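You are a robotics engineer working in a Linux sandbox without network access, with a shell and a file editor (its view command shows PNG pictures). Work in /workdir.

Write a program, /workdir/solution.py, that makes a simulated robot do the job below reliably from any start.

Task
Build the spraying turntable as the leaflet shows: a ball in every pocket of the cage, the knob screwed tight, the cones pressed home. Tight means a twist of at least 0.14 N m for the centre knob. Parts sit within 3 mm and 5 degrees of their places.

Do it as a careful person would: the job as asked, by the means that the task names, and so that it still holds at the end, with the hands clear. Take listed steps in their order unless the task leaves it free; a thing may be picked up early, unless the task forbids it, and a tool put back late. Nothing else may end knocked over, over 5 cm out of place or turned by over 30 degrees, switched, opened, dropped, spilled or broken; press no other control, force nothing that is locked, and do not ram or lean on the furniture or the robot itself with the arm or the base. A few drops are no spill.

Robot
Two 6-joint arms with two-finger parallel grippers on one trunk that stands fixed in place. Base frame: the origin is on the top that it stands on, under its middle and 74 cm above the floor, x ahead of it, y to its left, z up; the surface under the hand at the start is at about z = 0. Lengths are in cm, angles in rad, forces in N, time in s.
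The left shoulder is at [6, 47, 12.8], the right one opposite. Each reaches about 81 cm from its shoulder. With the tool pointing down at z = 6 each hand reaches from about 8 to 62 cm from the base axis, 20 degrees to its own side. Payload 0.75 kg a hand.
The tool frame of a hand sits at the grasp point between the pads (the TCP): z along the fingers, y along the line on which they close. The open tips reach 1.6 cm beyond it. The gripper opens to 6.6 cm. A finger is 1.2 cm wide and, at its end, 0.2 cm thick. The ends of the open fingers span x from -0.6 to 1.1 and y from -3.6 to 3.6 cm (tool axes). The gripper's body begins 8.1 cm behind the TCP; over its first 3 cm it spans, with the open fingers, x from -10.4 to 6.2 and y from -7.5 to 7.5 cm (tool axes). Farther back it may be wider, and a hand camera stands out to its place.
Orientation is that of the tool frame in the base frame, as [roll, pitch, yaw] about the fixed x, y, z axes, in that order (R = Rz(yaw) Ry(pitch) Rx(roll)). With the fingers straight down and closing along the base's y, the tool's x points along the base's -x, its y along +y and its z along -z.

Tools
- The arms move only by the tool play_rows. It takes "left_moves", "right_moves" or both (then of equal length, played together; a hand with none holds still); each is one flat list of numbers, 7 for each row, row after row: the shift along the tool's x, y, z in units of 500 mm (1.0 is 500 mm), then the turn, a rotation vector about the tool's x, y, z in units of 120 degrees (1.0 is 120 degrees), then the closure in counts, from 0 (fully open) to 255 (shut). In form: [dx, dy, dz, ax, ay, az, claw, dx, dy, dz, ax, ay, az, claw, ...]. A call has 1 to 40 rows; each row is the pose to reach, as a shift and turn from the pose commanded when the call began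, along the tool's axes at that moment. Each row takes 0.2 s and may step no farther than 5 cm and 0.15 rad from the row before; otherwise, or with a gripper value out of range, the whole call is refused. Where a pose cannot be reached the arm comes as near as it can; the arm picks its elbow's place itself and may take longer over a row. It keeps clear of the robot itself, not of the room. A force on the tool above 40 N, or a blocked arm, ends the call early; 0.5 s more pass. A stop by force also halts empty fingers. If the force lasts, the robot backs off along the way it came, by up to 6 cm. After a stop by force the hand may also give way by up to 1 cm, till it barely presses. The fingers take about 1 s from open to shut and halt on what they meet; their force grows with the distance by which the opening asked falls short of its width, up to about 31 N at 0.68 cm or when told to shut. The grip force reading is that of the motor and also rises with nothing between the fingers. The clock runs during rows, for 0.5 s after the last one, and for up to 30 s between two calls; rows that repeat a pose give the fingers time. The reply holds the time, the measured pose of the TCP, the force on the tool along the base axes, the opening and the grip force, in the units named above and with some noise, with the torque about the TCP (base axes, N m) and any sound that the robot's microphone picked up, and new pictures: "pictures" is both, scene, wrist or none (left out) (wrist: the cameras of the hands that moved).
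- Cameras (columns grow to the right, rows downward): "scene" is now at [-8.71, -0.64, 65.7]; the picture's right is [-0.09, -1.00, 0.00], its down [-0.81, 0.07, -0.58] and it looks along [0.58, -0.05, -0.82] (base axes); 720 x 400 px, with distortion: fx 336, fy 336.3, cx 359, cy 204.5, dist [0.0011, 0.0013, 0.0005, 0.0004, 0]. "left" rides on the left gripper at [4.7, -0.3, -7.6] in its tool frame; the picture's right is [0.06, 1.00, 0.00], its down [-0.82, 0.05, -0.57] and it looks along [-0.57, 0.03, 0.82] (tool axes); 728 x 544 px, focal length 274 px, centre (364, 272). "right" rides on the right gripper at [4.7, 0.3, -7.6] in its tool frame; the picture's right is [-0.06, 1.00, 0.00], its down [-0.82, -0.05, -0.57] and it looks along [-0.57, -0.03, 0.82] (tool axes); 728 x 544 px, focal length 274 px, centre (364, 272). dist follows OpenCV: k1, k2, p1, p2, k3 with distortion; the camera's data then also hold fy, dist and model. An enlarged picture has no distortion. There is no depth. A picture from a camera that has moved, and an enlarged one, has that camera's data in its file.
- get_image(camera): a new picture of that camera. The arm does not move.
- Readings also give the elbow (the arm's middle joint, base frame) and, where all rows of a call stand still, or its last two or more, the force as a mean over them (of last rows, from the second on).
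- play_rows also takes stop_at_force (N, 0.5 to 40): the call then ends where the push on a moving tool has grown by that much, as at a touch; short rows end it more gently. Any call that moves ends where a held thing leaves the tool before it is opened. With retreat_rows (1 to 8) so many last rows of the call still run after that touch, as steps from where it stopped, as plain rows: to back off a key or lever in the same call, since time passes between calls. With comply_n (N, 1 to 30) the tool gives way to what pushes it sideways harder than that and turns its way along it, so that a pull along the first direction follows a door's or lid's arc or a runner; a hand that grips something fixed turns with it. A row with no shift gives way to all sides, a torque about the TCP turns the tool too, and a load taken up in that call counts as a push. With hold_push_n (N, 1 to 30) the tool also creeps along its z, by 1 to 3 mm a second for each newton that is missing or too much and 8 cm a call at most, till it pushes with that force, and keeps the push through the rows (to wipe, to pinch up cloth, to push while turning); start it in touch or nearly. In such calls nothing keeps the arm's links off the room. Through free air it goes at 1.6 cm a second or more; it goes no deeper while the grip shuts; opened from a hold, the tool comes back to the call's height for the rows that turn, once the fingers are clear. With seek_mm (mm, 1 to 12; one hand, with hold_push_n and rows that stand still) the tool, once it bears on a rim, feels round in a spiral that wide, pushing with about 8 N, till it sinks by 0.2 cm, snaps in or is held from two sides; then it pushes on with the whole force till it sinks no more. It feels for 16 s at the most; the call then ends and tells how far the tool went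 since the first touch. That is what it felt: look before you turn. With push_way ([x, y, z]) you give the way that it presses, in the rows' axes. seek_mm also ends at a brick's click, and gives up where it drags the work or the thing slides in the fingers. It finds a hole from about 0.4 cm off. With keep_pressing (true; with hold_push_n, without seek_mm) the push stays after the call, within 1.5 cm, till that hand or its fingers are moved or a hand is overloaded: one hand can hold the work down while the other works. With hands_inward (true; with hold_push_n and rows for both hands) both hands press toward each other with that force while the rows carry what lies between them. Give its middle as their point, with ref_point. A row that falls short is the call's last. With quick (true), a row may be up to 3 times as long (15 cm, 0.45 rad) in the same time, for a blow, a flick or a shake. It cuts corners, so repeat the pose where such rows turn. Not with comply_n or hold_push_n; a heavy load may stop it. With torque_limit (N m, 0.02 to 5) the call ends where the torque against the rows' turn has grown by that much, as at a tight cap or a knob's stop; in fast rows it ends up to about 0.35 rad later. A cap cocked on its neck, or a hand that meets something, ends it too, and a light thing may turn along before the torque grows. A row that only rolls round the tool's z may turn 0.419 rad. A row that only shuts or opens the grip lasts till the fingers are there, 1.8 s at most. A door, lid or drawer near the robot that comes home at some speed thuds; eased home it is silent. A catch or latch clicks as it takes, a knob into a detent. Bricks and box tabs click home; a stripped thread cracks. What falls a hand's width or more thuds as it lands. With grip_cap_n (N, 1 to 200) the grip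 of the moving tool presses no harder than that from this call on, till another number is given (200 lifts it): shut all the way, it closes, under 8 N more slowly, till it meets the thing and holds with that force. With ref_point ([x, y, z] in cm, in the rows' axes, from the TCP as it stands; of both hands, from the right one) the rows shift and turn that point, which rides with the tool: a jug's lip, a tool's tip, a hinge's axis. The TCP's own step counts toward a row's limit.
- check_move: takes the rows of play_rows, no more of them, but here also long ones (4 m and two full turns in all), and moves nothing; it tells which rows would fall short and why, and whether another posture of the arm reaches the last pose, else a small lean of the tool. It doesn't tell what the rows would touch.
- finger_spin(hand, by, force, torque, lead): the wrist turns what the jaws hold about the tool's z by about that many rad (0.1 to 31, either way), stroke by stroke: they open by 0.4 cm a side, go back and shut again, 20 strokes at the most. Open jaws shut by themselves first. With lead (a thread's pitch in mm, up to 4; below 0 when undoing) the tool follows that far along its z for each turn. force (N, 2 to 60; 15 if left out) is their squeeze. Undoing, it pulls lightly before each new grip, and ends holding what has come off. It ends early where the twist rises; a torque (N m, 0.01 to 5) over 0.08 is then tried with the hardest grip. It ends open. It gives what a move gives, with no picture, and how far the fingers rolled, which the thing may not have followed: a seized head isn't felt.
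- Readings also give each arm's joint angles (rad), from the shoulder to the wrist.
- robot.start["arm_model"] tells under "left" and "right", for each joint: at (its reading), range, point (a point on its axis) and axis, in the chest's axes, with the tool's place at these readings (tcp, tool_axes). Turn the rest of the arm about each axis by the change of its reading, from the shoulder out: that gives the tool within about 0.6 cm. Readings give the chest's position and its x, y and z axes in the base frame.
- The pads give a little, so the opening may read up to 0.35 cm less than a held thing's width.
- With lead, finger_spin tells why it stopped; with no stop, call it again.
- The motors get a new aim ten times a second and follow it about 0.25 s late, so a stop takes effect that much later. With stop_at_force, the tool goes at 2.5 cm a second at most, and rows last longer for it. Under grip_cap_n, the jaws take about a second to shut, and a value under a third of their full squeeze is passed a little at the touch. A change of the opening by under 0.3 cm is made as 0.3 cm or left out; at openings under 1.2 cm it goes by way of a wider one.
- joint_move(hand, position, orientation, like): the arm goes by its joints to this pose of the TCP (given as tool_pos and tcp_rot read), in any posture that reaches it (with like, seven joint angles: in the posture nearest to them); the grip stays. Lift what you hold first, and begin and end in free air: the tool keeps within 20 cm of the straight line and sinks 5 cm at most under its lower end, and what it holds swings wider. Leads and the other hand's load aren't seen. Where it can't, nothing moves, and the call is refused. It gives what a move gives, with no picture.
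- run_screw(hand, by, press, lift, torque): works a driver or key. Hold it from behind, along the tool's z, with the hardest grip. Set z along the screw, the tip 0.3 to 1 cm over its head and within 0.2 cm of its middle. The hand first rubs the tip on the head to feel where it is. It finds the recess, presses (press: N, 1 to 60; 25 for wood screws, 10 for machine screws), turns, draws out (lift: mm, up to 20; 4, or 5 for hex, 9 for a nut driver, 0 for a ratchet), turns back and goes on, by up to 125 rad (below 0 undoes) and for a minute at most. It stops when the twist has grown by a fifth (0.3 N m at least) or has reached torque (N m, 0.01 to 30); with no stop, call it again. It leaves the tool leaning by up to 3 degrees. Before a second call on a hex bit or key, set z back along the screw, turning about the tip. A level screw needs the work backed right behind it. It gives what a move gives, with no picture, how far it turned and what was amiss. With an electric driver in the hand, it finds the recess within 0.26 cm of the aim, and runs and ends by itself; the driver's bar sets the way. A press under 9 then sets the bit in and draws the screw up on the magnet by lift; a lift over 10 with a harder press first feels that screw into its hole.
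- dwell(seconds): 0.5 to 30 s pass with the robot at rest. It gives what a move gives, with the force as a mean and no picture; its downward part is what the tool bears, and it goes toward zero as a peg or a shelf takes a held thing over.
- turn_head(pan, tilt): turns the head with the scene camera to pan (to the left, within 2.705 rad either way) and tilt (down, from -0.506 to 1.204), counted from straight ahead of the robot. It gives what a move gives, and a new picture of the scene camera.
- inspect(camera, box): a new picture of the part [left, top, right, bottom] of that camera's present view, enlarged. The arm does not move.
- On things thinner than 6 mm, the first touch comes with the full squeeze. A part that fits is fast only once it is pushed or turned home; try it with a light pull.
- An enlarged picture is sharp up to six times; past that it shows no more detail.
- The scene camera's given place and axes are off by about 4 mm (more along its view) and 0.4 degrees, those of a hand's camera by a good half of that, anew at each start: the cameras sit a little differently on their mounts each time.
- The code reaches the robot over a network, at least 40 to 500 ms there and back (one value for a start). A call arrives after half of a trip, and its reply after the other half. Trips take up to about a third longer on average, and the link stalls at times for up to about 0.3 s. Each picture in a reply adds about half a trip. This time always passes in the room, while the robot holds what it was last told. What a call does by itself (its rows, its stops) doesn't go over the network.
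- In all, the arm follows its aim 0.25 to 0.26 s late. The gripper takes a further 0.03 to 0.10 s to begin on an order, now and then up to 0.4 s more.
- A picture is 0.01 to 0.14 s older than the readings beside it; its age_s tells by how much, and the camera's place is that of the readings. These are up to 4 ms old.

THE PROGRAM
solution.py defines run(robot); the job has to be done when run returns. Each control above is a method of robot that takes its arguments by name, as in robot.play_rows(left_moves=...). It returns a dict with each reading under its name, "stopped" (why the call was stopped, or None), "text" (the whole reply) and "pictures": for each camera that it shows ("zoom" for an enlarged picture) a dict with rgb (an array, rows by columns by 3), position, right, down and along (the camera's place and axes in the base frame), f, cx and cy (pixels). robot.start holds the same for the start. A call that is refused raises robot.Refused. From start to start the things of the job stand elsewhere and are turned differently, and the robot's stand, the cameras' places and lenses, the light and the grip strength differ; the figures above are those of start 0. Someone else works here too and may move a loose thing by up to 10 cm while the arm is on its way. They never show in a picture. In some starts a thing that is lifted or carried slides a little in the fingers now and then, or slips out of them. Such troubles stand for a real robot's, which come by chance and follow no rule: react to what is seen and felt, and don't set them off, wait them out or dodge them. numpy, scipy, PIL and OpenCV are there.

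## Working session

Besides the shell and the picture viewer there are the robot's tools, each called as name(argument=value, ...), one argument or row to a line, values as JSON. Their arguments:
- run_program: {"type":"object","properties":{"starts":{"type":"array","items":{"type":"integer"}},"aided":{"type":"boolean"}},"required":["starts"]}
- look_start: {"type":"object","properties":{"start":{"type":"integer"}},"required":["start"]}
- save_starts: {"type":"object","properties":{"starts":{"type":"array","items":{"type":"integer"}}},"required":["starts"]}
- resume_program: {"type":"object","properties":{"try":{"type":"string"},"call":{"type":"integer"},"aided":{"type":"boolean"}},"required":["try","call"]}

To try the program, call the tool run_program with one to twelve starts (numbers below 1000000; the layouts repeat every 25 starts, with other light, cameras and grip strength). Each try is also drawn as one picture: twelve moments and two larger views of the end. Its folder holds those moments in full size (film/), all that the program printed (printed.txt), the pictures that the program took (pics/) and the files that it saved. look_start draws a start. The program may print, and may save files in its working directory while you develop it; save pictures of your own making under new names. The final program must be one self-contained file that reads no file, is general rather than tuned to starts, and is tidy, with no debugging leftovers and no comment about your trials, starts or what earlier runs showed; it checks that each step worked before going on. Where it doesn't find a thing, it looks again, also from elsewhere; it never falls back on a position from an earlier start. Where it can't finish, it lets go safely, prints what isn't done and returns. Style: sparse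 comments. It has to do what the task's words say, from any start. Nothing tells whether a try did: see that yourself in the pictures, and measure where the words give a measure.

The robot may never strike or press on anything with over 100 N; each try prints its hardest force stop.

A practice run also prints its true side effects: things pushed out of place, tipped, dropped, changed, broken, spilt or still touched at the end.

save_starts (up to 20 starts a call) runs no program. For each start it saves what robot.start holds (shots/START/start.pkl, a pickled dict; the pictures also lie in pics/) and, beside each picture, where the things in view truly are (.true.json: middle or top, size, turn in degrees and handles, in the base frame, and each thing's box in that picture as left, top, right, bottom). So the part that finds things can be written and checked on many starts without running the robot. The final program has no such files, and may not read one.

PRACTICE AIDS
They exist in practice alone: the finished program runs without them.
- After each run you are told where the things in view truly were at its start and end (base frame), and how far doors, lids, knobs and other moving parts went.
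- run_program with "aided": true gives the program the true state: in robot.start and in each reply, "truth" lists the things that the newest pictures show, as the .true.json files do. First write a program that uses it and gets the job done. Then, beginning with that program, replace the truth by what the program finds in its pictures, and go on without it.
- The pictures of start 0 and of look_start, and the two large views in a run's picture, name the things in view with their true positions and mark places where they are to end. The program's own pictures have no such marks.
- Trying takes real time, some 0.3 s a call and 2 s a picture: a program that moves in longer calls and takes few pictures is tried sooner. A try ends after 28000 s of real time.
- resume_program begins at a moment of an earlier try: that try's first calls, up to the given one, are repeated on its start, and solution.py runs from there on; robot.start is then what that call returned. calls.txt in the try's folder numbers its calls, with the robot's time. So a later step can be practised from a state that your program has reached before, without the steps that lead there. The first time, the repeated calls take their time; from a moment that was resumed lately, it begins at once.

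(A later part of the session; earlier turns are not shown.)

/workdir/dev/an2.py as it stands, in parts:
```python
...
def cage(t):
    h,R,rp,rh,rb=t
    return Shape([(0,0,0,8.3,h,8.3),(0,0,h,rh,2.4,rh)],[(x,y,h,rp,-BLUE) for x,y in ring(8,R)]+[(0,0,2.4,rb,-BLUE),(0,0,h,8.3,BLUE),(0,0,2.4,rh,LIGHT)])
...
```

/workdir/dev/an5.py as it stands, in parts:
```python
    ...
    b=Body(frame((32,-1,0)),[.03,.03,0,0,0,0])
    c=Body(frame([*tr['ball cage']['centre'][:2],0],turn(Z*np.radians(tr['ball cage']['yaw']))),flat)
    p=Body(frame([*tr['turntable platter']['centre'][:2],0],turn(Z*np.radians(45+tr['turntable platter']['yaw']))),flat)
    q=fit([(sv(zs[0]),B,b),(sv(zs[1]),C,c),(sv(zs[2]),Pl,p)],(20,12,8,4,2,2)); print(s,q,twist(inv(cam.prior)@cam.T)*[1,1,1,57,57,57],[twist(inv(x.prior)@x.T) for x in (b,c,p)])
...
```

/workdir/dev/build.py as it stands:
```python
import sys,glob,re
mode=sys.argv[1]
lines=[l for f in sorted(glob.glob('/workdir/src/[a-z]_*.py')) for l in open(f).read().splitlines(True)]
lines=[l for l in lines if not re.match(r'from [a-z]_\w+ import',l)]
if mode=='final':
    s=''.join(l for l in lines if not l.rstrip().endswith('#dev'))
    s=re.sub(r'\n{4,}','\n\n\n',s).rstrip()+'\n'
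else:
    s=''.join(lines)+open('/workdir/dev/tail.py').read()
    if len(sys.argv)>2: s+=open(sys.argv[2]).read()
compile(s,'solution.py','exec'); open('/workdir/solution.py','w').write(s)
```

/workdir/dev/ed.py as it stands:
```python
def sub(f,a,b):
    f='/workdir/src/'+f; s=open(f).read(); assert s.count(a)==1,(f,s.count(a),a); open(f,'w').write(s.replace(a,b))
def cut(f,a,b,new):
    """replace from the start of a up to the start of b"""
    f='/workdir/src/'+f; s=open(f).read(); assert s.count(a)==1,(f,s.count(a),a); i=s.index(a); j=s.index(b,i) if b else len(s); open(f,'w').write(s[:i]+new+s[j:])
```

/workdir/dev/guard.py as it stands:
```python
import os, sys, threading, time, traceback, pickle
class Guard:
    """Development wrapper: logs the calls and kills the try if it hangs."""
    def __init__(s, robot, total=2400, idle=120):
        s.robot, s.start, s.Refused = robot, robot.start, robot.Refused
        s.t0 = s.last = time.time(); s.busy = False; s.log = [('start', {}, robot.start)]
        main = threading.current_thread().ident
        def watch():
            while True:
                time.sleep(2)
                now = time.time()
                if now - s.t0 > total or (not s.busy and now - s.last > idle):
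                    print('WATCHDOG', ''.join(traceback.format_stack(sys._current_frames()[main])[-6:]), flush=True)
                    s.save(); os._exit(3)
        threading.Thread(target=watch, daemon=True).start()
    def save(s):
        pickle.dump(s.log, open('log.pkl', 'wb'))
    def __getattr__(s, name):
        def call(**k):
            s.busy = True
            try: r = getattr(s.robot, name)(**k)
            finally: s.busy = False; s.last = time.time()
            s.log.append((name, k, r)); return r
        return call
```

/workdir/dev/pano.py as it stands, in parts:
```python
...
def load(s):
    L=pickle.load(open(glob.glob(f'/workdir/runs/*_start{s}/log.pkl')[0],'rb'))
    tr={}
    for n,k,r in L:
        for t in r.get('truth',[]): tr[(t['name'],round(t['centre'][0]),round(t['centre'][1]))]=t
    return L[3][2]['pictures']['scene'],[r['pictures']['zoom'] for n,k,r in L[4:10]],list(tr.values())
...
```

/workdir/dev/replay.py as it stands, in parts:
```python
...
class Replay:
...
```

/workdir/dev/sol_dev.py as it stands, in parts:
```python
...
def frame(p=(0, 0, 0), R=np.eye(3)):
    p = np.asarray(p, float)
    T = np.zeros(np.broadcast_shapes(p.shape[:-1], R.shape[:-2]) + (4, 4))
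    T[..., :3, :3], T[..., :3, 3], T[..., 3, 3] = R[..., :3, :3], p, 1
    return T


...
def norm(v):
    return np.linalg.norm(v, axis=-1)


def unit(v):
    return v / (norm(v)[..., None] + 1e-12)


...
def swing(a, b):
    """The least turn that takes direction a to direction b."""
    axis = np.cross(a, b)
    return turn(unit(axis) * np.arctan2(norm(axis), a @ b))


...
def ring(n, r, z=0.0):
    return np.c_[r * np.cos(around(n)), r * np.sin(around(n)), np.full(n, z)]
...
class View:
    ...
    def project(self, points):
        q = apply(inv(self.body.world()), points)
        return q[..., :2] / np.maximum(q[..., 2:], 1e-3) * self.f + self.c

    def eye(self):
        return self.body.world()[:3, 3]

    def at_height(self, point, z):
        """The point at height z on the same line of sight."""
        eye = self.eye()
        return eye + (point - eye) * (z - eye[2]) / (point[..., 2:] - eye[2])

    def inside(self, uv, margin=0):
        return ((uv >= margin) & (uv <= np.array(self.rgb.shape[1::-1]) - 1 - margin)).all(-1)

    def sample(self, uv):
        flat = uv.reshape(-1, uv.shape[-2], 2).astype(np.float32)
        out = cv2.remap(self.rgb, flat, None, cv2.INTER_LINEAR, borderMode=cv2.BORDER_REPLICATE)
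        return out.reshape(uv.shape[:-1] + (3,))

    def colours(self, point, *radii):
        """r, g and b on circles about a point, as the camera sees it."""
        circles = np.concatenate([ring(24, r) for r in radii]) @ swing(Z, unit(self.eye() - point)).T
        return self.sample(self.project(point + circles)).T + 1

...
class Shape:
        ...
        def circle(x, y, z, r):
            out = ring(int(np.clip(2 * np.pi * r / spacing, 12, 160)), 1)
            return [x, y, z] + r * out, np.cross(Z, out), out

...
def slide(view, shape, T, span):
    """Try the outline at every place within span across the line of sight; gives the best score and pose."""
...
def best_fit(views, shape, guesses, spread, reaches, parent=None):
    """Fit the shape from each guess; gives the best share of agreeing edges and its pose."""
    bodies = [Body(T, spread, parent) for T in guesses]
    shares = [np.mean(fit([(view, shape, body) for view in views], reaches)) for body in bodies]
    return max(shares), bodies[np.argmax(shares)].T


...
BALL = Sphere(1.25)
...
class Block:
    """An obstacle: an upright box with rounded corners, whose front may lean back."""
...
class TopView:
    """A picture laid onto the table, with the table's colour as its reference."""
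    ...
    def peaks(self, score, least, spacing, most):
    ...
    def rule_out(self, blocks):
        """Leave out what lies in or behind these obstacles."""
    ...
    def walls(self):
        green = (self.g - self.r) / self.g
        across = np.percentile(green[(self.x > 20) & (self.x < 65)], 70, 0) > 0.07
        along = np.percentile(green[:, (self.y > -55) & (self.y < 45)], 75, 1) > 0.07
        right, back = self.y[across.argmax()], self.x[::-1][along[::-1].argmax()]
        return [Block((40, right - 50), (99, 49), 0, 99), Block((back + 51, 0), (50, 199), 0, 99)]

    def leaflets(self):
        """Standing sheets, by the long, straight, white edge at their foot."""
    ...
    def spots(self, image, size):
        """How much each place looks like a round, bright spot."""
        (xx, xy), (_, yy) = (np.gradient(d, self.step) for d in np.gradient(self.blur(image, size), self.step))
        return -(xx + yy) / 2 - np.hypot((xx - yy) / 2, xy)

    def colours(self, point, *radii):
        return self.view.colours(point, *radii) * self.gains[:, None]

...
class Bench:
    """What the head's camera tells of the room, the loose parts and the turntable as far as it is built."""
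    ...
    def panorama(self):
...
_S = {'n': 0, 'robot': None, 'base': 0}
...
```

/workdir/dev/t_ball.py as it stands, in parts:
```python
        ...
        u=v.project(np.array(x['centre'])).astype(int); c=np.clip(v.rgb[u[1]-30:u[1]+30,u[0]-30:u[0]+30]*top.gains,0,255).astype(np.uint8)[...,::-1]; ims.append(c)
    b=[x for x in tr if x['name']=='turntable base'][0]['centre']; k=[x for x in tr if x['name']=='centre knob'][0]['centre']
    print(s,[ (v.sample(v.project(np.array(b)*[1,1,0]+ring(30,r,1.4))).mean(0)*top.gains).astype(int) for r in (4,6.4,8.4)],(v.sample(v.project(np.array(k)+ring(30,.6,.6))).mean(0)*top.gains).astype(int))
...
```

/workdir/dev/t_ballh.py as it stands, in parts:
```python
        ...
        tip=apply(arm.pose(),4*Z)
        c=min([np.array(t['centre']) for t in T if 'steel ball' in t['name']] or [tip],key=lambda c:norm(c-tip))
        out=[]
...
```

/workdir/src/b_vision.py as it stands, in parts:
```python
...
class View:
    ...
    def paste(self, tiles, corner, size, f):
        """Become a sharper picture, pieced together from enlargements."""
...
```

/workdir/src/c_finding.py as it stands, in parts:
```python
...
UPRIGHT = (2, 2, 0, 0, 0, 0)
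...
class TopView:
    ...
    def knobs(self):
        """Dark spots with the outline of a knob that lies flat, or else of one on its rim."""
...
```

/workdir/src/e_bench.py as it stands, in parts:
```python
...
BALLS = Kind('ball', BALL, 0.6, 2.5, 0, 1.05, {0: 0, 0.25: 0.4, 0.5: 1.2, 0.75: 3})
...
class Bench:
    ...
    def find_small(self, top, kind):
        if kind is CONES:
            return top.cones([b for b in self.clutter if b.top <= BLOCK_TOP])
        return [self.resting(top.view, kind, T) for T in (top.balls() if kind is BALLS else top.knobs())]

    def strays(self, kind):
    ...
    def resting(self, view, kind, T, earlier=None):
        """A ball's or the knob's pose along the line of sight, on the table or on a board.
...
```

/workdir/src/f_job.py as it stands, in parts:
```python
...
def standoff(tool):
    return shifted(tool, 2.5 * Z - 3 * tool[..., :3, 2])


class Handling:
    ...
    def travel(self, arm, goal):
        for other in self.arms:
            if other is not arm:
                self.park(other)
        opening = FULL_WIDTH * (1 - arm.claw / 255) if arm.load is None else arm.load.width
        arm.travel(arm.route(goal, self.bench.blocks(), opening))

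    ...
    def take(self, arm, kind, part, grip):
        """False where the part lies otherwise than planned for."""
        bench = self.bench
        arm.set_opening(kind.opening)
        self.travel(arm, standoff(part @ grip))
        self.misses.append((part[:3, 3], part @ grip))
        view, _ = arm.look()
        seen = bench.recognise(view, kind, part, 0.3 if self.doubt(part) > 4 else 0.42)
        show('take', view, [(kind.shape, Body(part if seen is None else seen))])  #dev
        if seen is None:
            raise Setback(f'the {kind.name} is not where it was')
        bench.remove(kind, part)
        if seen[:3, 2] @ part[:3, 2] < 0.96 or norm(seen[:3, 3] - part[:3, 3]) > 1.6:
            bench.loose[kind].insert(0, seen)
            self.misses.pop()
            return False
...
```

View /workdir/m1.png

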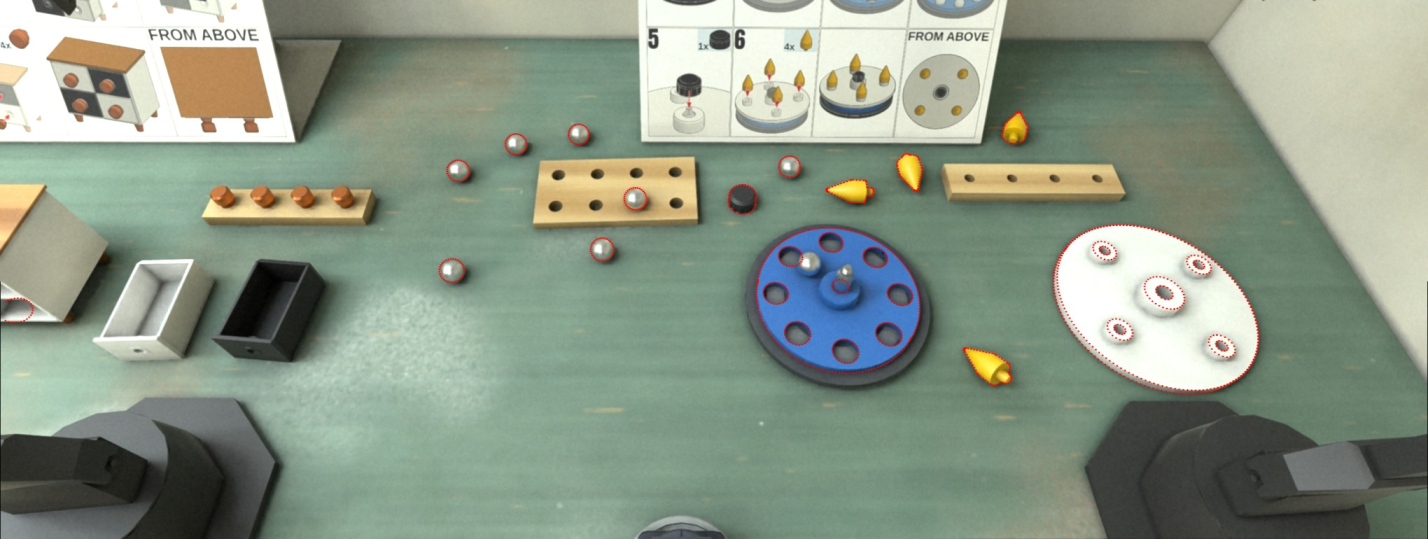

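View /workdir/m2.png

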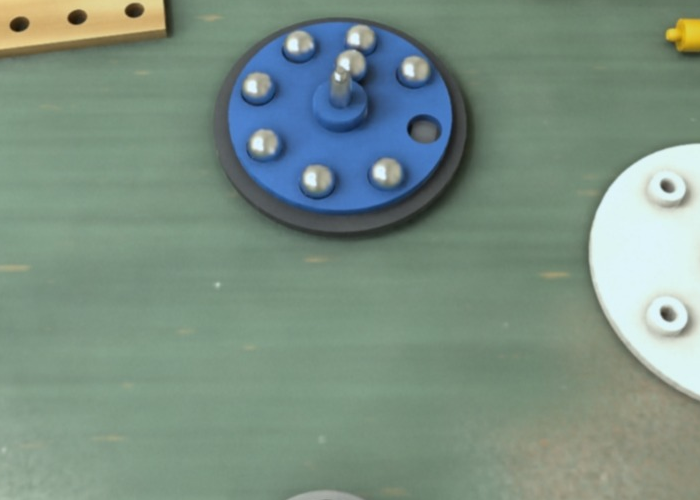

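```bash
cd /workdir; cat dev/t_survey.py; cat dev/replay.py; ls shots | tr '\n' ' '; ls runs | sed 's/_start.*//' | sort | uniq -c | tail -12 | tr '\n' ' '; sed -n 1,140p src/b_vision.py
```

```text
"""replay the surveys of logged runs and compare the knobs found with the truth"""
import sys,glob,os,re,pickle,time
sys.path.insert(0,'/workdir/dev'); os.chdir('/tmp')
import numpy as np, sol_dev as S
from replay import Replay
from sol_dev import *
np.set_printoptions(precision=1,suppress=True,linewidth=200)
S.say=lambda *a:None; S.show=lambda *a:None
def truth(r):
    T=r.get('truth') or []; return T['things'] if isinstance(T,dict) else T
for run in sorted(sum((glob.glob('/workdir/runs/'+p) for p in sys.argv[2:]),[])):
    R=Replay(run); S._S['robot']=R; line=os.path.basename(run)[:12]
    rounds=[int(l.split()[0]) for l in open(run+'/log.txt') if '===== round' in l]
    for n in eval('rounds'+sys.argv[1]):
        job=S._U(open(run+'/state/%d.pkl'%n,'rb')).load()
        ks=[i for i in range(n,len(R.L)) if R.L[i][0]=='turn_head']
        if not ks: continue
        R.k=ks[0]-1; job.bench.pans=[0.,0.,0.]; SHARES.clear()
        try: job.bench.survey()
        except Exception as e: line+=' | %d %s'%(n,str(e)[:30]); continue
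        t=[(np.array(x['centre']),x['tilt']) for x in truth(R.L[ks[0]][2]) if x['name']=='centre knob']
        line+=' | %d'%n+('' if t else ' hid')+(' on' if t and t[0][0][2]>5 else '')+(' t%d'%t[0][1] if t and t[0][1] else '')
        for T in job.bench.loose[KNOBS]:
            c=apply(T,0.9*Z); e=norm(c-t[0][0]) if t else 99
            line+=' %s%s'%('L' if abs(T[2,2])<.5 else 'U','%.1f'%e if e<3 else 'F'+str(c[:2].astype(int)))
    print(line,flush=True)
"""Offline replay of a try's replies (pictures from pics/)."""
import pickle,glob,os,cv2,numpy as np
class Replay:
    class Refused(Exception): pass
    def __init__(s,run,at=0):
        s.L=pickle.load(open(run+'/log.pkl','rb')); s.run=run; s.k=at
        nums=sorted({int(os.path.basename(f).split('_')[0]) for f in glob.glob(run+'/pics/*.png')})
        s.off=0
        withp=[i for i,(n,k,r) in enumerate(s.L) if r.get('pictures') and i>0]
        s.num=dict(zip(withp[::-1],nums[::-1])); s.num[0]=0
        s.start=s.reply(0)
    def reply(s,i):
        r=dict(s.L[i][2]); P={}
        for c,p in (r.get('pictures') or {}).items():
            f=s.run+'/pics/%03d_%s.png'%(s.num.get(i,0),c)
            if os.path.exists(f): P[c]=dict(p,rgb=cv2.imread(f)[...,::-1].copy())
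        r['pictures']=P; return r
    def __getattr__(s,name):
        def call(**k):
            s.k+=1
            assert s.L[s.k][0]==name,(s.k,s.L[s.k][0],name)
            return s.reply(s.k)
        return call
0 1 10 11 12 13 14 15 16 17 18 19 2 20 21 22 23 24 3 4 5 6 7 8 9       2 030       6 031       1 032       1 033      12 034      12 035      12 036       2 037       1 038       3 039       4 040       4 041 from a_geometry import *  #dev


# ---------------------------------------------------------------- fitting shapes to pictures

class Body:
    """A pose to be estimated, with a prior spread (cm, rad) along its own axes."""

    def __init__(self, T, spread=(0,) * 6, parent=None):
        self.T, self.prior, self.parent = T.copy(), T.copy(), parent
        self.spread, self.cov = np.array(spread, float), None

    def world(self):
        return self.T if self.parent is None else self.parent.world() @ self.T

    def chain(self):
        return [self] + (self.parent.chain() if self.parent else [])


def camera_pose(picture):
    axes = np.array([picture[k] for k in ('right', 'down', 'along')]).T
    return frame(picture['position'], Rotation.from_matrix(axes).as_matrix())


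class View:
    """A picture, and its camera as a body that rides on a carrier."""

    def __init__(self, picture, carrier=None, carrier_read=np.eye(4), gains=1.0):
        rgb = np.ascontiguousarray(picture['rgb'])
        self.f, self.c = picture['f'], np.array([picture['cx'], picture['cy']], float)
        if 'dist' in picture:
            K = np.array([[self.f, 0, self.c[0]], [0, picture.get('fy', self.f), self.c[1]], [0, 0, 1]])
            square = K.copy()
            square[1, 1] = self.f
            rgb = cv2.undistort(rgb, K, np.array(picture['dist'], float), None, square)
        self.c -= 0.5
        self.rgb = cv2.GaussianBlur((rgb * gains).astype(np.float32), (0, 0), 0.7)
        self.body = Body(inv(carrier_read) @ camera_pose(picture), parent=carrier)

    def project(self, points):
        q = apply(inv(self.body.world()), points)
        return q[..., :2] / np.maximum(q[..., 2:], 1e-3) * self.f + self.c

    def eye(self):
        return self.body.world()[:3, 3]

    def at_height(self, point, z):
        """The point at height z on the same line of sight."""
        eye = self.eye()
        return eye + (point - eye) * (z - eye[2]) / (point[..., 2:] - eye[2])

    def inside(self, uv, margin=0):
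        return ((uv >= margin) & (uv <= np.array(self.rgb.shape[1::-1]) - 1 - margin)).all(-1)

    def sample(self, uv):
        flat = uv.reshape(-1, uv.shape[-2], 2).astype(np.float32)
        out = cv2.remap(self.rgb, flat, None, cv2.INTER_LINEAR, borderMode=cv2.BORDER_REPLICATE)
        return out.reshape(uv.shape[:-1] + (3,))

    def colours(self, point, *radii):
        """r, g and b on circles about a point, as the camera sees it."""
        circles = np.concatenate([ring(24, r) for r in radii]) @ swing(Z, unit(self.eye() - point)).T
        return self.sample(self.project(point + circles)).T + 1

    def paste(self, tiles, corner, size, f):
        """Become a sharper picture, pieced together from enlargements."""
        def warp(view, image):
            k = f / view.f
            return cv2.warpAffine(image, np.c_[k * np.eye(2), -corner * f - k * view.c], tuple((size * f).astype(int)))

        coarse = warp(self, self.rgb)
        total, weight = coarse * 1e-3, 1e-3
        for tile in tiles:
            inner = np.pad(np.ones(tile.rgb.shape[:2], np.uint8), 1)
            image, w = warp(tile, tile.rgb), warp(tile, cv2.distanceTransform(inner, cv2.DIST_L1, 3)[1:-1, 1:-1]) ** 2
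            shared = w[::8, ::8] > 4
            gain = np.median(coarse[::8, ::8][shared] / (image[::8, ::8][shared] + 1), 0)
            total, weight = total + image * gain * w[..., None], weight + w[..., None]
        self.rgb, self.f, self.c = total / weight, f, -corner * f


class Shape:
    """A part as upright cone frustums (x, y, z0, r0, z1, r1) and the edges that show on it.

    rims are circles (x, y, z, r, cue); outline is the cue of the first `outlined` solids' silhouette.
    A cue weighs r, g and b so that their sum falls across the edge, going outward; ANY takes every edge.
    """

    def __init__(self, solids, rims=(), outline=None, outlined=None, symmetry=1):
        self.solids, self.rims, self.outline, self.symmetry = np.array(solids, float), rims, outline, symmetry
        self.outlined = self.solids[:outlined]

    def hides(self, eye, points, start=0.0):
        x, y, z0, r0, z1, r1 = self.solids.T[:, :, None]
        d = eye - points
        dz = np.where(abs(d[:, 2]) < 1e-9, 1e-9, d[:, 2])
        a, b = (z0 - points[:, 2]) / dz, (z1 - points[:, 2]) / dz
        lo, hi = np.maximum(np.minimum(a, b), start), np.minimum(np.maximum(a, b), 1)
        slope = (r1 - r0) / (z1 - z0)
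        px, py, r, dr = points[:, 0] - x, points[:, 1] - y, r0 + slope * (points[:, 2] - z0), slope * dz
        qa, qb = d[:, 0] ** 2 + d[:, 1] ** 2 - dr ** 2, px * d[:, 0] + py * d[:, 1] - r * dr
        mid = np.clip(-qb / np.where(abs(qa) < 1e-9, 1e-9, qa), lo, np.maximum(lo, hi))
        least = np.min([(qa * t + 2 * qb) * t for t in (lo, mid, hi)], 0) + px ** 2 + py ** 2 - r ** 2
        return ((hi > lo) & (least < 0)).any(0)

    def edges(self, eye, spacing):
        """Visible edge points, their tangents, outward directions and cues."""
        def circle(x, y, z, r):
            out = ring(int(np.clip(2 * np.pi * r / spacing, 12, 160)), 1)
            return [x, y, z] + r * out, np.cross(Z, out), out

        found = []
        for x, y, z, r, cue in self.rims:
            P, T, N = circle(x, y, z, r)
            keep = ~self.hides(eye, P + 0.02 * Z)
            found.append((P[keep], T[keep], N[keep], np.tile(cue, (keep.sum(), 1))))
        if self.outline is not None:
            parts = [circle(*c) for c in {(s[0], s[1], *s[k:k + 2]) for s in self.outlined for k in (2, 4)}]
            for x, y, z0, r0, z1, r1 in self.outlined:
                e = eye - [x, y, z0]
                cos = (r0 + (r1 - r0) / (z1 - z0) * e[2]) / (np.hypot(*e[:2]) + 1e-9)
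                for side in (-1, 1) if abs(cos) < 1 else ():
                    out = about(Z, np.arctan2(e[1], e[0]) + side * np.arccos(cos))[0:3, 0]
                    A, B = [x, y, z0] + r0 * out, [x, y, z1] + r1 * out
                    n = max(1, int(norm(B - A) / spacing))
                    t = (np.arange(n)[:, None] + 0.5) / n
                    parts.append((A + t * (B - A), np.tile(unit(B - A), (n, 1)), np.tile(out, (n, 1))))
            P, T, N = (np.concatenate(a) for a in zip(*parts))
            across = unit(np.cross(T, eye - P))
            across *= np.sign((across * N).sum(1))[:, None]
            keep = ~self.hides(eye, P + 0.01 * across, -9.0)
            found.append((P[keep], T[keep], across[keep], np.tile(self.outline, (keep.sum(), 1))))
        return [np.concatenate(a) for a in zip(*found)]


class Sphere:
    def __init__(self, radius):
        self.radius = radius

    def hides(self, eye, points):
```

```bash
cd /workdir; python3 dev/build.py dev; cp solution.py dev/sol_dev.py; cat > dev/t_balls.py <<'E'
"""features of ball candidates in logged surveys"""
import sys,glob,os,re,pickle,time
sys.path.insert(0,'/workdir/dev'); os.chdir('/tmp')
import numpy as np, sol_dev as S
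from replay import Replay
from sol_dev import *
S.say=lambda *a:None; S.show=lambda *a:None
rows=[]
def truth(r):
    T=r.get('truth') or []; return T['things'] if isinstance(T,dict) else T
cur={}
def balls(self):
    for point in self.peaks(self.spots(self.b, 0.55), 15, 1.5, 40):
        score, T = slide(self.view, BALL, frame(point), 1.0)
        point = self.view.at_height(T[:3, 3], BALL.radius)
        r, g, b = self.colours(point, 0.35, 0.7)
        steel = abs((r - b).mean()) < 0.22 * g.mean() and g.mean() > 100 and np.ptp(g) > 0.35 * g.mean()
        r, g, b = self.colours(point, 1.7, 2.1)
        ground = ((g > 1.07 * np.maximum(r, b)) | (b < 0.8 * r)).mean()
        if score>0.3 and steel:
            e=min([norm(self.view.at_height(c,1.25)-point) for c in cur['t']],default=99)
            rows.append((cur['name'],e<1.5,score,ground,*point[:2]))
    return []
TopView.balls=balls; TopView.knobs=lambda s:[]; TopView.cones=lambda s,b:[]
for run in sorted(sum((glob.glob('/workdir/runs/'+p) for p in sys.argv[2:]),[])):
    R=Replay(run); S._S['robot']=R
    ks=[i for i in range(len(R.L)) if R.L[i][0]=='turn_head']
    if not truth(R.L[ks[0]][2]): continue
    for k in eval('ks'+sys.argv[1]):
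        b=Bench(R); R.k=k-1
        cur.update(name=os.path.basename(run)+':%d'%k,t=[np.array(x['centre']) for x in truth(R.L[k][2]) if x['name']=='steel ball'])
        try:
            view=b.panorama(); top=TopView(view); room=top.walls(); top.rule_out(room); room+=top.leaflets(); top.rule_out(room[2:]+b.own)
            for x in truth(R.L[k][2]):
                if x['name'] in('ball cage','turntable platter','turntable base'): top.rule_out([Block(x['centre'],(0,0),9.5,2.5),Block(x['centre'],(0,0),2,7)])
            top.balls()
        except Exception as e: print(run,k,repr(e)[:60])
pickle.dump(rows,open('/tmp/balls_%d.pkl'%os.getpid(),'wb'))
E
rm -f /tmp/balls_*.pkl; (timeout 550 python3 dev/t_balls.py "[:3]" "035_start*" "041_start4" & timeout 550 python3 dev/t_balls.py "[:3]" "034_start*" "031_start*"; wait) 2>&1 | tail; python3 - <<'E'
import pickle,glob,numpy as np
rows=sum((pickle.load(open(f,'rb')) for f in glob.glob('/tmp/balls_*.pkl')),[])
T=np.array([r[2:] for r in rows if r[1]]);print(len(T),np.percentile(T,[0,1,5,50,100],axis=0).round(2))
for r in sorted([r for r in rows if r[1]],key=lambda r:r[3])[:8]: print('T',r[0],np.round(r[2:],2))
F=[r for r in rows if not r[1]]; print(len(F))
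for r in sorted(F,key=lambda r:-r[2]-0.3*r[3])[:14]: print('F',r[0],np.round(r[2:],2))
E
```

```text
536 [[  0.38   0.44  16.28 -17.06]
 [  0.44   0.54  20.1  -15.01]
 [  0.47   0.93  30.33 -10.13]
 [  0.56   1.    46.78  21.95]
 [  0.73   1.    67.67  44.4 ]]
T 035_start62:63 [ 0.46  0.44 54.45 39.42]
T 035_start62:3 [ 0.45  0.48 54.57 39.36]
T 031_start15:3 [ 0.47  0.54 58.41 39.27]
T 031_start15:79 [ 0.46  0.54 58.41 39.27]
T 035_start40:3 [ 0.45  0.54 58.54 38.95]
T 035_start40:47 [ 0.45  0.54 58.68 39.08]
T 035_start40:79 [ 0.45  0.54 58.68 39.08]
T 035_start58:3 [ 0.45  0.54 55.95 41.8 ]
607
F 034_start16:52 [ 0.63  1.   48.33 -2.23]
F 034_start16:60 [  0.63   1.    51.2  -10.26]
F 034_start16:52 [  0.63   1.    51.2  -10.26]
F 034_start16:3 [  0.63   1.    51.2  -10.26]
F 034_start16:60 [ 0.62  1.   48.33 -2.23]
F 034_start16:3 [ 0.62  1.   48.33 -2.27]
F 034_start16:52 [ 0.61  1.   34.12 13.19]
F 034_start16:52 [ 0.6   1.   33.62 19.55]
F 034_start16:60 [ 0.6   1.   33.62 19.55]
F 034_start16:60 [ 0.6   1.   34.12 13.19]
F 034_start16:52 [  0.6    1.    47.46 -15.26]
F 034_start16:60 [  0.6    1.    47.46 -15.26]
F 034_start16:3 [  0.59   1.    47.46 -15.17]
F 034_start16:3 [ 0.59  1.   34.12 13.19]
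```

```bash
cd /workdir; python3 - <<'E'
import pickle,glob,numpy as np,collections
rows=sum((pickle.load(open(f,'rb')) for f in glob.glob('/tmp/balls_*.pkl')),[])
F=[r for r in rows if not r[1] and r[2]>0.38 and r[2]+0.3*r[3]>0.58]
print(collections.Counter(r[0].split(':')[0] for r in F))
for r in sorted(F,key=lambda r:r[3])[:12]: print('F',r[0],np.round(r[2:],2))
print()
F=[r for r in rows if not r[1] and not( r[2]>0.38 and r[2]+0.3*r[3]>0.58)]
for r in sorted(F,key=lambda r:-r[2]-0.3*r[3])[:12]: print('near',r[0],np.round(r[2:],2))
E
```

```text
Counter({'034_start16': 24, '034_start1': 3, '034_start14': 3, '034_start18': 3, '034_start4': 3, '035_start58': 3, '041_start4': 3, '034_start13': 2, '035_start39': 2, '031_start21': 1, '035_start42': 1})
F 034_start18:3 [ 0.59  0.   32.34 75.41]
F 034_start18:63 [ 0.6   0.   32.25 75.44]
F 034_start18:209 [ 0.61  0.   32.25 75.44]
F 034_start16:60 [ 0.53  0.23 32.55 73.14]
F 034_start16:3 [ 0.53  0.25 32.37 73.45]
F 034_start16:52 [ 0.53  0.25 32.46 73.63]
F 031_start21:223 [ 0.5   0.27 30.51 63.1 ]
F 034_start1:3 [ 0.52  0.27 30.51 73.68]
F 034_start1:66 [ 0.53  0.27 30.51 73.06]
F 034_start1:204 [ 0.52  0.27 30.51 73.06]
F 034_start14:3 [ 0.56  0.27 30.04 72.19]
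F 034_start14:63 [ 0.56  0.27 30.04 72.19]

near 031_start6:3 [ 0.49  0.29 25.95 69.26]
near 031_start21:72 [ 0.49  0.27 30.65 69.61]
near 035_start53:190 [ 0.47  0.33 26.35 69.79]
near 031_start21:223 [ 0.49  0.27 30.65 69.61]
near 035_start58:187 [ 0.49  0.27 25.15 68.91]
near 035_start42:68 [ 0.47  0.35 26.02 69.44]
near 031_start21:3 [ 0.49  0.25 30.56 69.56]
near 041_start4:68 [ 0.36  0.71 23.75 60.64]
near 035_start39:63 [ 0.44  0.44 29.92 72.26]
near 031_start21:72 [ 0.5   0.23 30.63 63.41]
near 034_start13:3 [ 0.48  0.29 26.02 69.72]
near 035_start42:3 [ 0.46  0.35 26.02 69.44]
```

```bash
cd /workdir; cat dev/ed.py; python3 - <<'E'
import sys; sys.path.insert(0,'dev')
from ed import *
sub('src/b_vision.py','''    def colours(self, point, *radii):
        """r, g and b on circles about a point, as the camera sees it."""
        circles = np.concatenate([ring(24, r) for r in radii]) @ swing(Z, unit(self.eye() - point)).T
        return self.sample(self.project(point + circles)).T + 1
''','''    def circles(self, point, *radii):
        """Circles about a point that face the camera."""
        return point + np.concatenate([ring(24, r) for r in radii]) @ swing(Z, unit(self.eye() - point)).T

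    def colours(self, point, *radii):
        return self.sample(self.project(self.circles(point, *radii))).T + 1
''')
sub('src/c_finding.py','''    def balls(self):
        """Highlights with a round, grey body about them, on the table or on wood."""''','''    def ground_share(self, point):
        """How much of what is not ruled out around a small part is the table, wood or the cage."""
        r, g, b = self.colours(point, 1.7, 2.1)
        x, y, _ = self.view.at_height(self.view.circles(point, 1.7, 2.1), self.height).T
        free = self.free[np.searchsorted(self.x[:-1], x), np.searchsorted(self.y[:-1], y)]
        return (free & ((g > 1.07 * np.maximum(r, b)) | (b < 0.8 * r) | (b > 1.35 * r))).sum() / max(free.sum(), 12)

    def balls(self):
        """Highlights with a round, grey body about them."""''')
sub('src/c_finding.py','''            r, g, b = self.colours(point, 1.7, 2.1)
            ground = ((g > 1.07 * np.maximum(r, b)) | (b < 0.8 * r)).mean()
            if score > 0.38 and steel and score + 0.3 * ground > 0.58:
''','''            ground = self.ground_share(point)
            if score > 0.38 and steel and ground > 0.6:
''')
E
python3 dev/build.py dev; cp solution.py dev/sol_dev.py
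python3 - <<'E'
s=open('/workdir/dev/t_balls.py').read()
s=s.replace("""        r, g, b = self.colours(point, 1.7, 2.1)
        ground = ((g > 1.07 * np.maximum(r, b)) | (b < 0.8 * r)).mean()
""","        ground=self.ground_share(point)\n")
open('/workdir/dev/t_balls.py','w').write(s)
E
cat > /tmp/bs.py <<'E'
import pickle,glob,numpy as np,collections
rows=sum((pickle.load(open(f,'rb')) for f in glob.glob('/tmp/balls_*.pkl')),[])
rows=[r for r in rows if not r[0].startswith('034_start16') or r[5]>55]
T=np.array([r[2:] for r in rows if r[1]]);print(len(T),np.percentile(T,[0,1,5,50,100],axis=0).round(2))
for r in sorted([r for r in rows if r[1]],key=lambda r:r[3])[:6]: print('T',r[0],np.round(r[2:],2))
F=[r for r in rows if not r[1] and r[2]>0.35]; print(len(F))
for r in sorted(F,key=lambda r:-r[3])[:16]: print('F',r[0],np.round(r[2:],2))
E
rm -f /tmp/balls_*.pkl; (timeout 550 python3 dev/t_balls.py "[:3]" "035_start*" "041_start4" & timeout 550 python3 dev/t_balls.py "[:3]" "034_start*" "031_start*"; wait) 2>&1 | tail; python3 /tmp/bs.py
```

```text
def sub(f,a,b):
    f='/workdir/src/'+f; s=open(f).read(); assert s.count(a)==1,(f,s.count(a),a); open(f,'w').write(s.replace(a,b))
def cut(f,a,b,new):
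    """replace from the start of a up to the start of b"""
    f='/workdir/src/'+f; s=open(f).read(); assert s.count(a)==1,(f,s.count(a),a); i=s.index(a); j=s.index(b,i) if b else len(s); open(f,'w').write(s[:i]+new+s[j:])
/workdir/runs/034_start19 192 AttributeError("'TopView' object has no attribute 'ground_sh
/workdir/runs/034_start20 3 AttributeError("'TopView' object has no attribute 'ground_sh
/workdir/runs/034_start20 68 AttributeError("'TopView' object has no attribute 'ground_sh
/workdir/runs/034_start20 195 AttributeError("'TopView' object has no attribute 'ground_sh
/workdir/runs/034_start22 3 AttributeError("'TopView' object has no attribute 'ground_sh
/workdir/runs/034_start22 63 AttributeError("'TopView' object has no attribute 'ground_sh
/workdir/runs/034_start22 189 AttributeError("'TopView' object has no attribute 'ground_sh
/workdir/runs/034_start4 3 AttributeError("'TopView' object has no attribute 'ground_sh
/workdir/runs/034_start4 65 AttributeError("'TopView' object has no attribute 'ground_sh
/workdir/runs/034_start4 223 AttributeError("'TopView' object has no attribute 'ground_shTraceback (most recent call last):
  File "<stdin>", line 3, in <module>
  File "/workdir/dev/ed.py", line 2, in sub
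    f='/workdir/src/'+f; s=open(f).read(); assert s.count(a)==1,(f,s.count(a),a); open(f,'w').write(s.replace(a,b))
                           ~~~~^^^
FileNotFoundError: [Errno 2] No such file or directory: '/workdir/src/src/b_vision.py'
Traceback (most recent call last):
  File "/tmp/bs.py", line 4, in <module>
    T=np.array([r[2:] for r in rows if r[1]]);print(len(T),np.percentile(T,[0,1,5,50,100],axis=0).round(2))
                                                           ~~~~~~~~~~~~~^^^^^^^^^^^^^^^^^^^^^^^^^
IndexError: index -1 is out of bounds for axis 0 with size 0
```

```bash
cd /workdir; python3 - <<'E' || exit
import sys; sys.path.insert(0,'dev')
from ed import *
sub('b_vision.py','''    def colours(self, point, *radii):
        """r, g and b on circles about a point, as the camera sees it."""
        circles = np.concatenate([ring(24, r) for r in radii]) @ swing(Z, unit(self.eye() - point)).T
        return self.sample(self.project(point + circles)).T + 1
''','''    def circles(self, point, *radii):
        """Circles about a point that face the camera."""
        return point + np.concatenate([ring(24, r) for r in radii]) @ swing(Z, unit(self.eye() - point)).T

    def colours(self, point, *radii):
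        return self.sample(self.project(self.circles(point, *radii))).T + 1
''')
sub('c_finding.py','''    def balls(self):
        """Highlights with a round, grey body about them, on the table or on wood."""''','''    def ground_share(self, point):
        """How much of what is not ruled out around a small part is the table, wood or the cage."""
        r, g, b = self.colours(point, 1.7, 2.1)
        x, y, _ = self.view.at_height(self.view.circles(point, 1.7, 2.1), self.height).T
        free = self.free[np.searchsorted(self.x[:-1], x), np.searchsorted(self.y[:-1], y)]
        return (free & ((g > 1.07 * np.maximum(r, b)) | (b < 0.8 * r) | (b > 1.35 * r))).sum() / max(free.sum(), 12)

    def balls(self):
        """Highlights with a round, grey body about them."""''')
sub('c_finding.py','''            r, g, b = self.colours(point, 1.7, 2.1)
            ground = ((g > 1.07 * np.maximum(r, b)) | (b < 0.8 * r)).mean()
            if score > 0.38 and steel and score + 0.3 * ground > 0.58:
''','''            ground = self.ground_share(point)
            if score > 0.38 and steel and ground > 0.6:
''')
E
python3 dev/build.py dev; cp solution.py dev/sol_dev.py
rm -f /tmp/balls_*.pkl; (timeout 550 python3 dev/t_balls.py "[:3]" "035_start*" "041_start4" & timeout 550 python3 dev/t_balls.py "[:3]" "034_start*" "031_start*"; wait) 2>&1 | tail -4; python3 /tmp/bs.py
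```

```text
533 [[  0.38   0.44  16.28 -17.06]
 [  0.44   0.54  22.58 -15.03]
 [  0.47   0.96  30.63 -10.26]
 [  0.56   1.    47.22  22.01]
 [  0.73   1.    67.67  44.4 ]]
T 035_start62:63 [ 0.46  0.44 54.45 39.42]
T 035_start62:3 [ 0.45  0.48 54.57 39.36]
T 035_start40:3 [ 0.45  0.54 58.54 38.95]
T 035_start40:47 [ 0.45  0.54 58.68 39.08]
T 035_start40:79 [ 0.45  0.54 58.68 39.08]
T 035_start58:3 [ 0.45  0.54 55.95 41.8 ]
478
F 035_start39:3 [ 0.37  1.   56.2   4.49]
F 035_start39:63 [ 0.38  1.   56.07  4.49]
F 035_start39:209 [ 0.38  1.   56.2   4.58]
F 035_start58:3 [ 0.55  1.   56.32 34.37]
F 035_start58:64 [ 0.55  1.   56.32 34.37]
F 031_start24:88 [  0.35   0.96  55.34 -22.66]
F 035_start47:69 [  0.36   0.96  54.95 -21.1 ]
F 035_start47:198 [  0.36   0.96  54.95 -21.1 ]
F 041_start4:3 [  0.37   0.96  49.58 -35.19]
F 034_start4:3 [  0.37   0.96  49.58 -35.19]
F 035_start61:3 [  0.35   0.93  55.32 -21.16]
F 035_start47:3 [  0.35   0.93  54.95 -21.1 ]
F 034_start19:3 [  0.38   0.89  54.33 -19.4 ]
F 034_start19:68 [  0.38   0.89  54.33 -19.4 ]
F 034_start19:192 [  0.39   0.89  54.33 -19.4 ]
F 034_start22:189 [  0.35   0.89  54.45 -20.86]
```

```bash
cd /workdir; cat > /tmp/crop.py <<'E'
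import sys,os
sys.path.insert(0,'/workdir/dev'); os.chdir('/tmp')
import numpy as np, sol_dev as S, cv2
from replay import Replay
from sol_dev import *
S.say=lambda *a:None
ims=[]
for run,k,x,y in [('035_start62',3,54.5,39.4),('035_start40',3,58.5,39),('035_start58',3,56.3,34.4),('035_start39',3,56.2,4.5),('034_start19',3,54.3,-19.4),('034_start18',3,32.3,75.4),('034_start16',3,32.4,73.4),('031_start21',223,30.5,63.1),('034_start1',3,30.5,73.6),('035_start39',63,29.9,72.3)]:
    R=Replay('/workdir/runs/'+run); S._S['robot']=R; b=Bench(R); R.k=k-1; v=b.panorama()
    u=v.project(np.array([[x,y,1.25]]))[0]
    im=cv2.getRectSubPix(np.clip(v.rgb,0,255).astype(np.uint8),(140,140),tuple(u))[...,::-1]
    im=cv2.resize(im,None,fx=2,fy=2); cv2.circle(im,(140,140),2,(0,0,255),-1); ims.append(im)
cv2.imwrite('/workdir/m1.png',np.vstack([np.hstack(ims[:5]),np.hstack(ims[5:])]))
E
python3 /tmp/crop.py
```

```text
(no output)
```

View /workdir/m1.png

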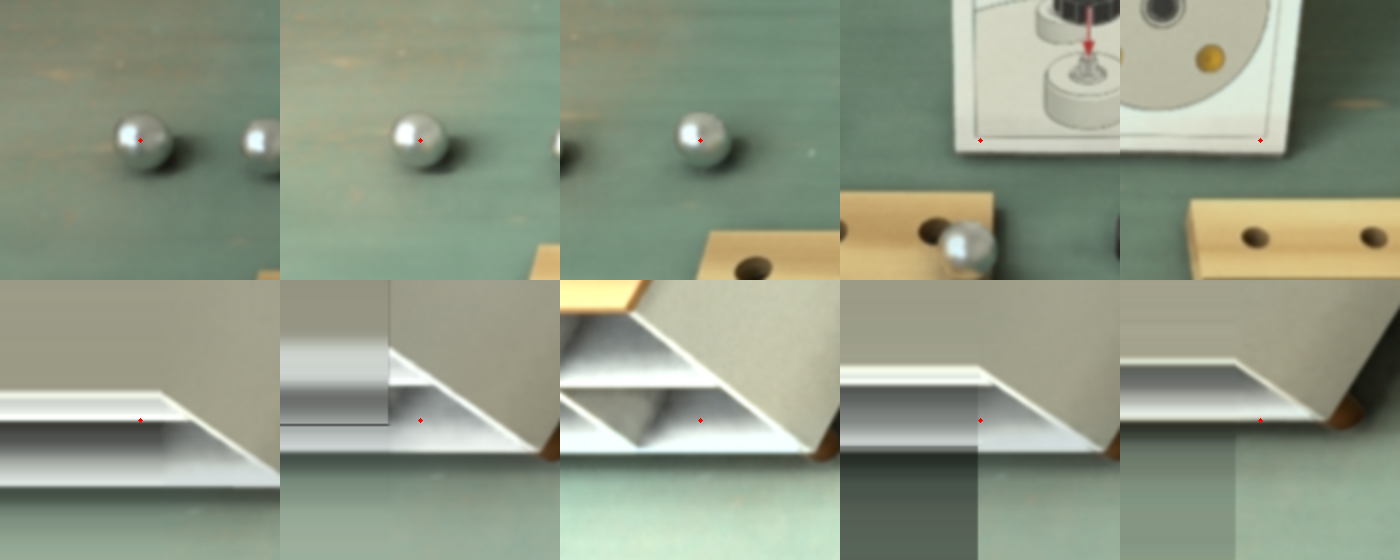

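```bash
cd /workdir; python3 - <<'E'
s=open('/workdir/dev/t_balls.py').read()
s=s.replace("        ground=self.ground_share(point)\n","""        peak=self.colours(point,0.2,0.45,0.7)[2].max()
        r, g, b = self.colours(point, 1.7, 2.1)
        ground = ((g > 1.07 * np.maximum(r, b)) | (b < 0.8 * r)).mean()
        dim=(b<0.65*peak).mean(); dim2=(b<0.75*peak).mean()
""").replace("score,ground,*point[:2]))","score,ground,*point[:2],dim,dim2,peak,best_fit([self.view],BALL,[frame(point)],UPRIGHT,(2.5,2))[0],self.view.inside(self.view.project(self.view.circles(point,1.7))).mean()))").replace("score>0.3 and","score>0.35 and")
open('/workdir/dev/t_balls.py','w').write(s)
E
cat > /tmp/bs.py <<'E'
import pickle,glob,numpy as np,collections
np.set_printoptions(suppress=True,linewidth=200)
rows=sum((pickle.load(open(f,'rb')) for f in glob.glob('/tmp/balls_*.pkl')),[])
rows=[r for r in rows if not r[0].startswith('034_start16') or r[5]>55]
T=np.array([r[2:] for r in rows if r[1]]);print(len(T),'score ground x y dim dim2 peak share inside\n',np.percentile(T,[0,1,5,50,100],axis=0).round(2))
F=[r for r in rows if not r[1] and r[2]>0.38 and r[10]==1]; print(len(F)); print(np.percentile([r[2:] for r in F],[0,50,90,98,100],axis=0).round(2))
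for r in sorted(F,key=lambda r:-r[7])[:12]: print('F',r[0],np.round(r[2:],2))
E
rm -f /tmp/balls_*.pkl; (timeout 550 python3 dev/t_balls.py "[:3]" "035_start*" "041_start4" & timeout 550 python3 dev/t_balls.py "[:3]" "034_start*" "031_start*"; wait) 2>&1 | tail -4; python3 /tmp/bs.py
```

```text
533 score ground x y dim dim2 peak share inside
 [[  0.38   0.44  16.28 -17.06   0.4    0.69 205.31   0.28   1.  ]
 [  0.44   0.54  22.58 -15.03   0.69   0.92 206.07   0.38   1.  ]
 [  0.47   0.93  30.63 -10.26   1.     1.   219.52   0.44   1.  ]
 [  0.56   1.    47.22  22.01   1.     1.   246.4    0.69   1.  ]
 [  0.73   1.    67.67  44.4    1.     1.   290.55   1.     1.  ]]
208
[[  0.38   0.    21.62 -22.78   0.23   0.31 132.     0.22   1.  ]
 [  0.41   0.27  26.84  67.52   0.53   0.65 202.52   0.34   1.  ]
 [  0.43   0.48  35.43  71.4    0.88   0.92 227.45   0.45   1.  ]
 [  0.49   0.54  55.18  73.1    0.92   0.97 251.85   0.53   1.  ]
 [  0.55   1.    56.32  73.46   1.     1.   280.48   0.72   1.  ]]
F 035_start58:3 [  0.55   1.    56.32  34.37   1.     1.   280.48   0.72   1.  ]
F 035_start58:64 [  0.55   1.    56.32  34.37   1.     1.   270.92   0.53   1.  ]
F 031_start21:3 [  0.39   0.02  35.9  -22.78   1.     1.   208.41   0.38   1.  ]
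F 041_start4:68 [  0.4    0.42  24.75  66.67   0.92   0.98 220.92   0.31   1.  ]
F 034_start4:223 [  0.39   0.42  24.75  66.75   0.94   0.98 219.29   0.41   1.  ]
F 041_start4:3 [  0.38   0.42  24.84  66.79   0.9    0.94 207.42   0.25   1.  ]
F 041_start4:90 [  0.4    0.44  24.83  66.79   0.9    0.94 219.94   0.44   1.  ]
F 031_start2:66 [  0.39   0.33  35.91  58.85   0.88   0.94 258.29   0.31   1.  ]
F 034_start4:3 [  0.38   0.42  24.84  66.79   0.9    0.94 207.42   0.25   1.  ]
F 034_start4:65 [  0.4    0.44  24.83  66.79   0.92   0.94 221.73   0.38   1.  ]
F 035_start47:3 [  0.39   0.35  35.63  69.7    0.88   0.92 238.25   0.5    1.  ]
F 035_start55:3 [  0.39   0.35  34.79  70.15   0.9    0.92 258.15   0.31   1.  ]
```

```bash
cd /workdir; python3 - <<'E' || exit
import sys; sys.path.insert(0,'dev')
from ed import *
cut('b_vision.py','    def circles(self','    def paste(','''    def colours(self, point, *radii):
        """r, g and b on circles about a point, as the camera sees it."""
        circles = np.concatenate([ring(24, r) for r in radii]) @ swing(Z, unit(self.eye() - point)).T
        return self.sample(self.project(point + circles)).T + 1

''')
cut('c_finding.py','    def ground_share(','        found = []\n        for point in self.peaks(self.spots(self.b','''    def balls(self, workplace):
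        """Highlights with a round, grey body about them, on the table, wood or the cage; far off only the plain ones."""
''')
sub('c_finding.py','''            ground = self.ground_share(point)
            if score > 0.38 and steel and ground > 0.6:
''','''            r, g, b = self.colours(point, 1.7, 2.1)
            ground = ((g > 1.07 * np.maximum(r, b)) | (b < 0.8 * r) | (b > 1.35 * r)).mean()
            if steel and score > max(0.38, 0.58 - 0.3 * ground) and (ground > 0.8 or norm(point - workplace) < 55):
''')
sub('e_bench.py','''        return [self.resting(top.view, kind, T) for T in (top.balls() if kind is BALLS else top.knobs())]
''','''        return [self.resting(top.view, kind, T) for T in (top.balls(self.stack[:3, 3]) if kind is BALLS else top.knobs())]
''')
sub('f_job.py','''        self.travel(arm, standoff(part @ grip))
        self.misses.append((part[:3, 3], part @ grip))
''','''        self.misses.append((part[:3, 3], part @ grip))
        self.travel(arm, standoff(part @ grip))
''')
E
python3 - <<'E'
import pickle,glob,numpy as np,collections
rows=sum((pickle.load(open(f,'rb')) for f in glob.glob('/tmp/balls_*.pkl')),[])
F=[r for r in rows if not r[1] and r[2]>0.38 and r[2]+.3*r[3]>0.54 and not r[0].startswith('034_start16')]
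print(min(r[5] for r in F if r[5]>45),[ (r[0],np.round(r[2:6],2).tolist()) for r in F if r[5]<45])
E
for s in 12 7; do echo "--- $s"; grep -nE "SETBACK|=====.*(knob|cones)|plan (knob|cone)|search|relay|knob on|SLID" runs/041_start$s/log.txt | cut -c1-130 | tail -32; done
```

```text
55.24187647441865 [('035_start39:63', [0.38, 0.58, 56.07, 4.49]), ('035_start39:209', [0.38, 0.58, 56.2, 4.58]), ('035_start58:3', [0.55, 1.0, 56.32, 34.37]), ('035_start58:64', [0.55, 1.0, 56.32, 34.37]), ('034_start19:3', [0.38, 0.54, 54.33, -19.4]), ('034_start19:68', [0.38, 0.54, 54.33, -19.4]), ('034_start19:192', [0.39, 0.54, 54.33, -19.4])]
--- 12
509:517 plan cone 2.08 right [ 40.95 -14.59 1.3 ] lean 1.57 [ 14.09 -14.9 1.3 ]
519:529 plan cone 0.94 right [ 14.09 -14.9 1.3 ] lean 0.90 False
551:561 relay inf 47.41
552:561 SETBACK no hand can get at the cone 
564:570 ===== the cones pressed home
566:577 relay 46.95 8.87
567:577 plan cone 8.87 right [27.98 -9.34 6.1 ] lean 1.90 [42. -2.2 1.3]
576:588 plan cone 1.41 left [42. -2.2 1.3] lean 0.70 False
613:630 search cone left 39.79 -1.17 []
618:633 search cone right 52 -25 []
621:635 search cone right 33 -25 []
624:637 search cone right 16 -25 []
629:640 search cone left 52 22 []
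632:642 search cone left 33 22 []
635:644 search cone left 16 22 []
640:647 search cone right 52 -55 []
643:649 search cone right 33 -55 []
646:651 search cone right 16 -55 []
651:654 search cone left 52 42 []
654:656 search cone left 33 42 []
657:658 search cone left 16 42 []
660:660 search cone left 52 0 []
663:662 search cone left 33 0 []
666:664 search cone left 16 0 []
667:664 SETBACK no loose cone is to be found 
679:673 ===== the cones pressed home
681:673 plan cone 2.33 right [ 62.32 -28.63 1.3 ] lean 1.10 False
685:675 SETBACK the cone is not where it was 
697:685 ===== the cones pressed home
699:685 relay inf 27.15
700:685 plan cone 27.15 right [ 58.83 -29.68 2.16] lean 1.90 [18.2 14. 1.3]
709:696 plan cone 1.42 left [18.2 14. 1.3] lean 0.90 False
--- 7
116:83 SETBACK spoiled 
293:257 ===== the knob screwed tight
294:257 relay inf 0.86
295:257 plan knob 0.86 right [48.78 -3.51 0. ] lean 0.30 [16. 6. 0.]
308:271 plan knob 0.09 right [16. 6. 0.] lean 0.00 False
319:283 SETBACK spoiled 
331:292 ===== the knob screwed tight
332:299 plan knob 0.62 right [28.08 2.82 4.8 ] lean 0.00 False
356:321 knob on [-2.37 -0.94 -3.86] [-10.71 1.22 -4.05]
361:327 SETBACK the knob has not taken the thread 
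373:337 ===== the knob screwed tight
374:337 plan knob 0.66 right [15.96 6.1 0. ] lean 0.00 False
397:359 knob on [-0.22 0.13 -0.19] [-0.31 0.07 2.28]
446:460 ===== the cones pressed home
456:472 SETBACK spoiled 
468:481 ===== the cones pressed home
470:481 plan cone 0.68 right [ 49.55 -22.59 0.65] lean 0.00 False
500:511 plan cone 1.06 right [ 53.93 -46.61 1.3 ] lean 0.70 False
528:539 relay inf 1.06
529:539 plan cone 1.06 right [ 60.06 -33.91 1.3 ] lean 1.90 [ 14.09 -12.9 1.3 ]
538:550 plan cone 1.02 right [ 14.09 -12.9 1.3 ] lean 0.90 False
574:591 relay 17.78 1.80
575:591 plan cone 1.80 right [37.47 -7.91 6.1 ] lean 1.90 [ 18.2 -14. 1.3]
584:602 plan cone 0.87 right [ 18.2 -14. 1.3] lean 0.70 False
588:604 plan cone 3.36 right [ 17.23 -15.37 2.24] lean 0.90 False
```

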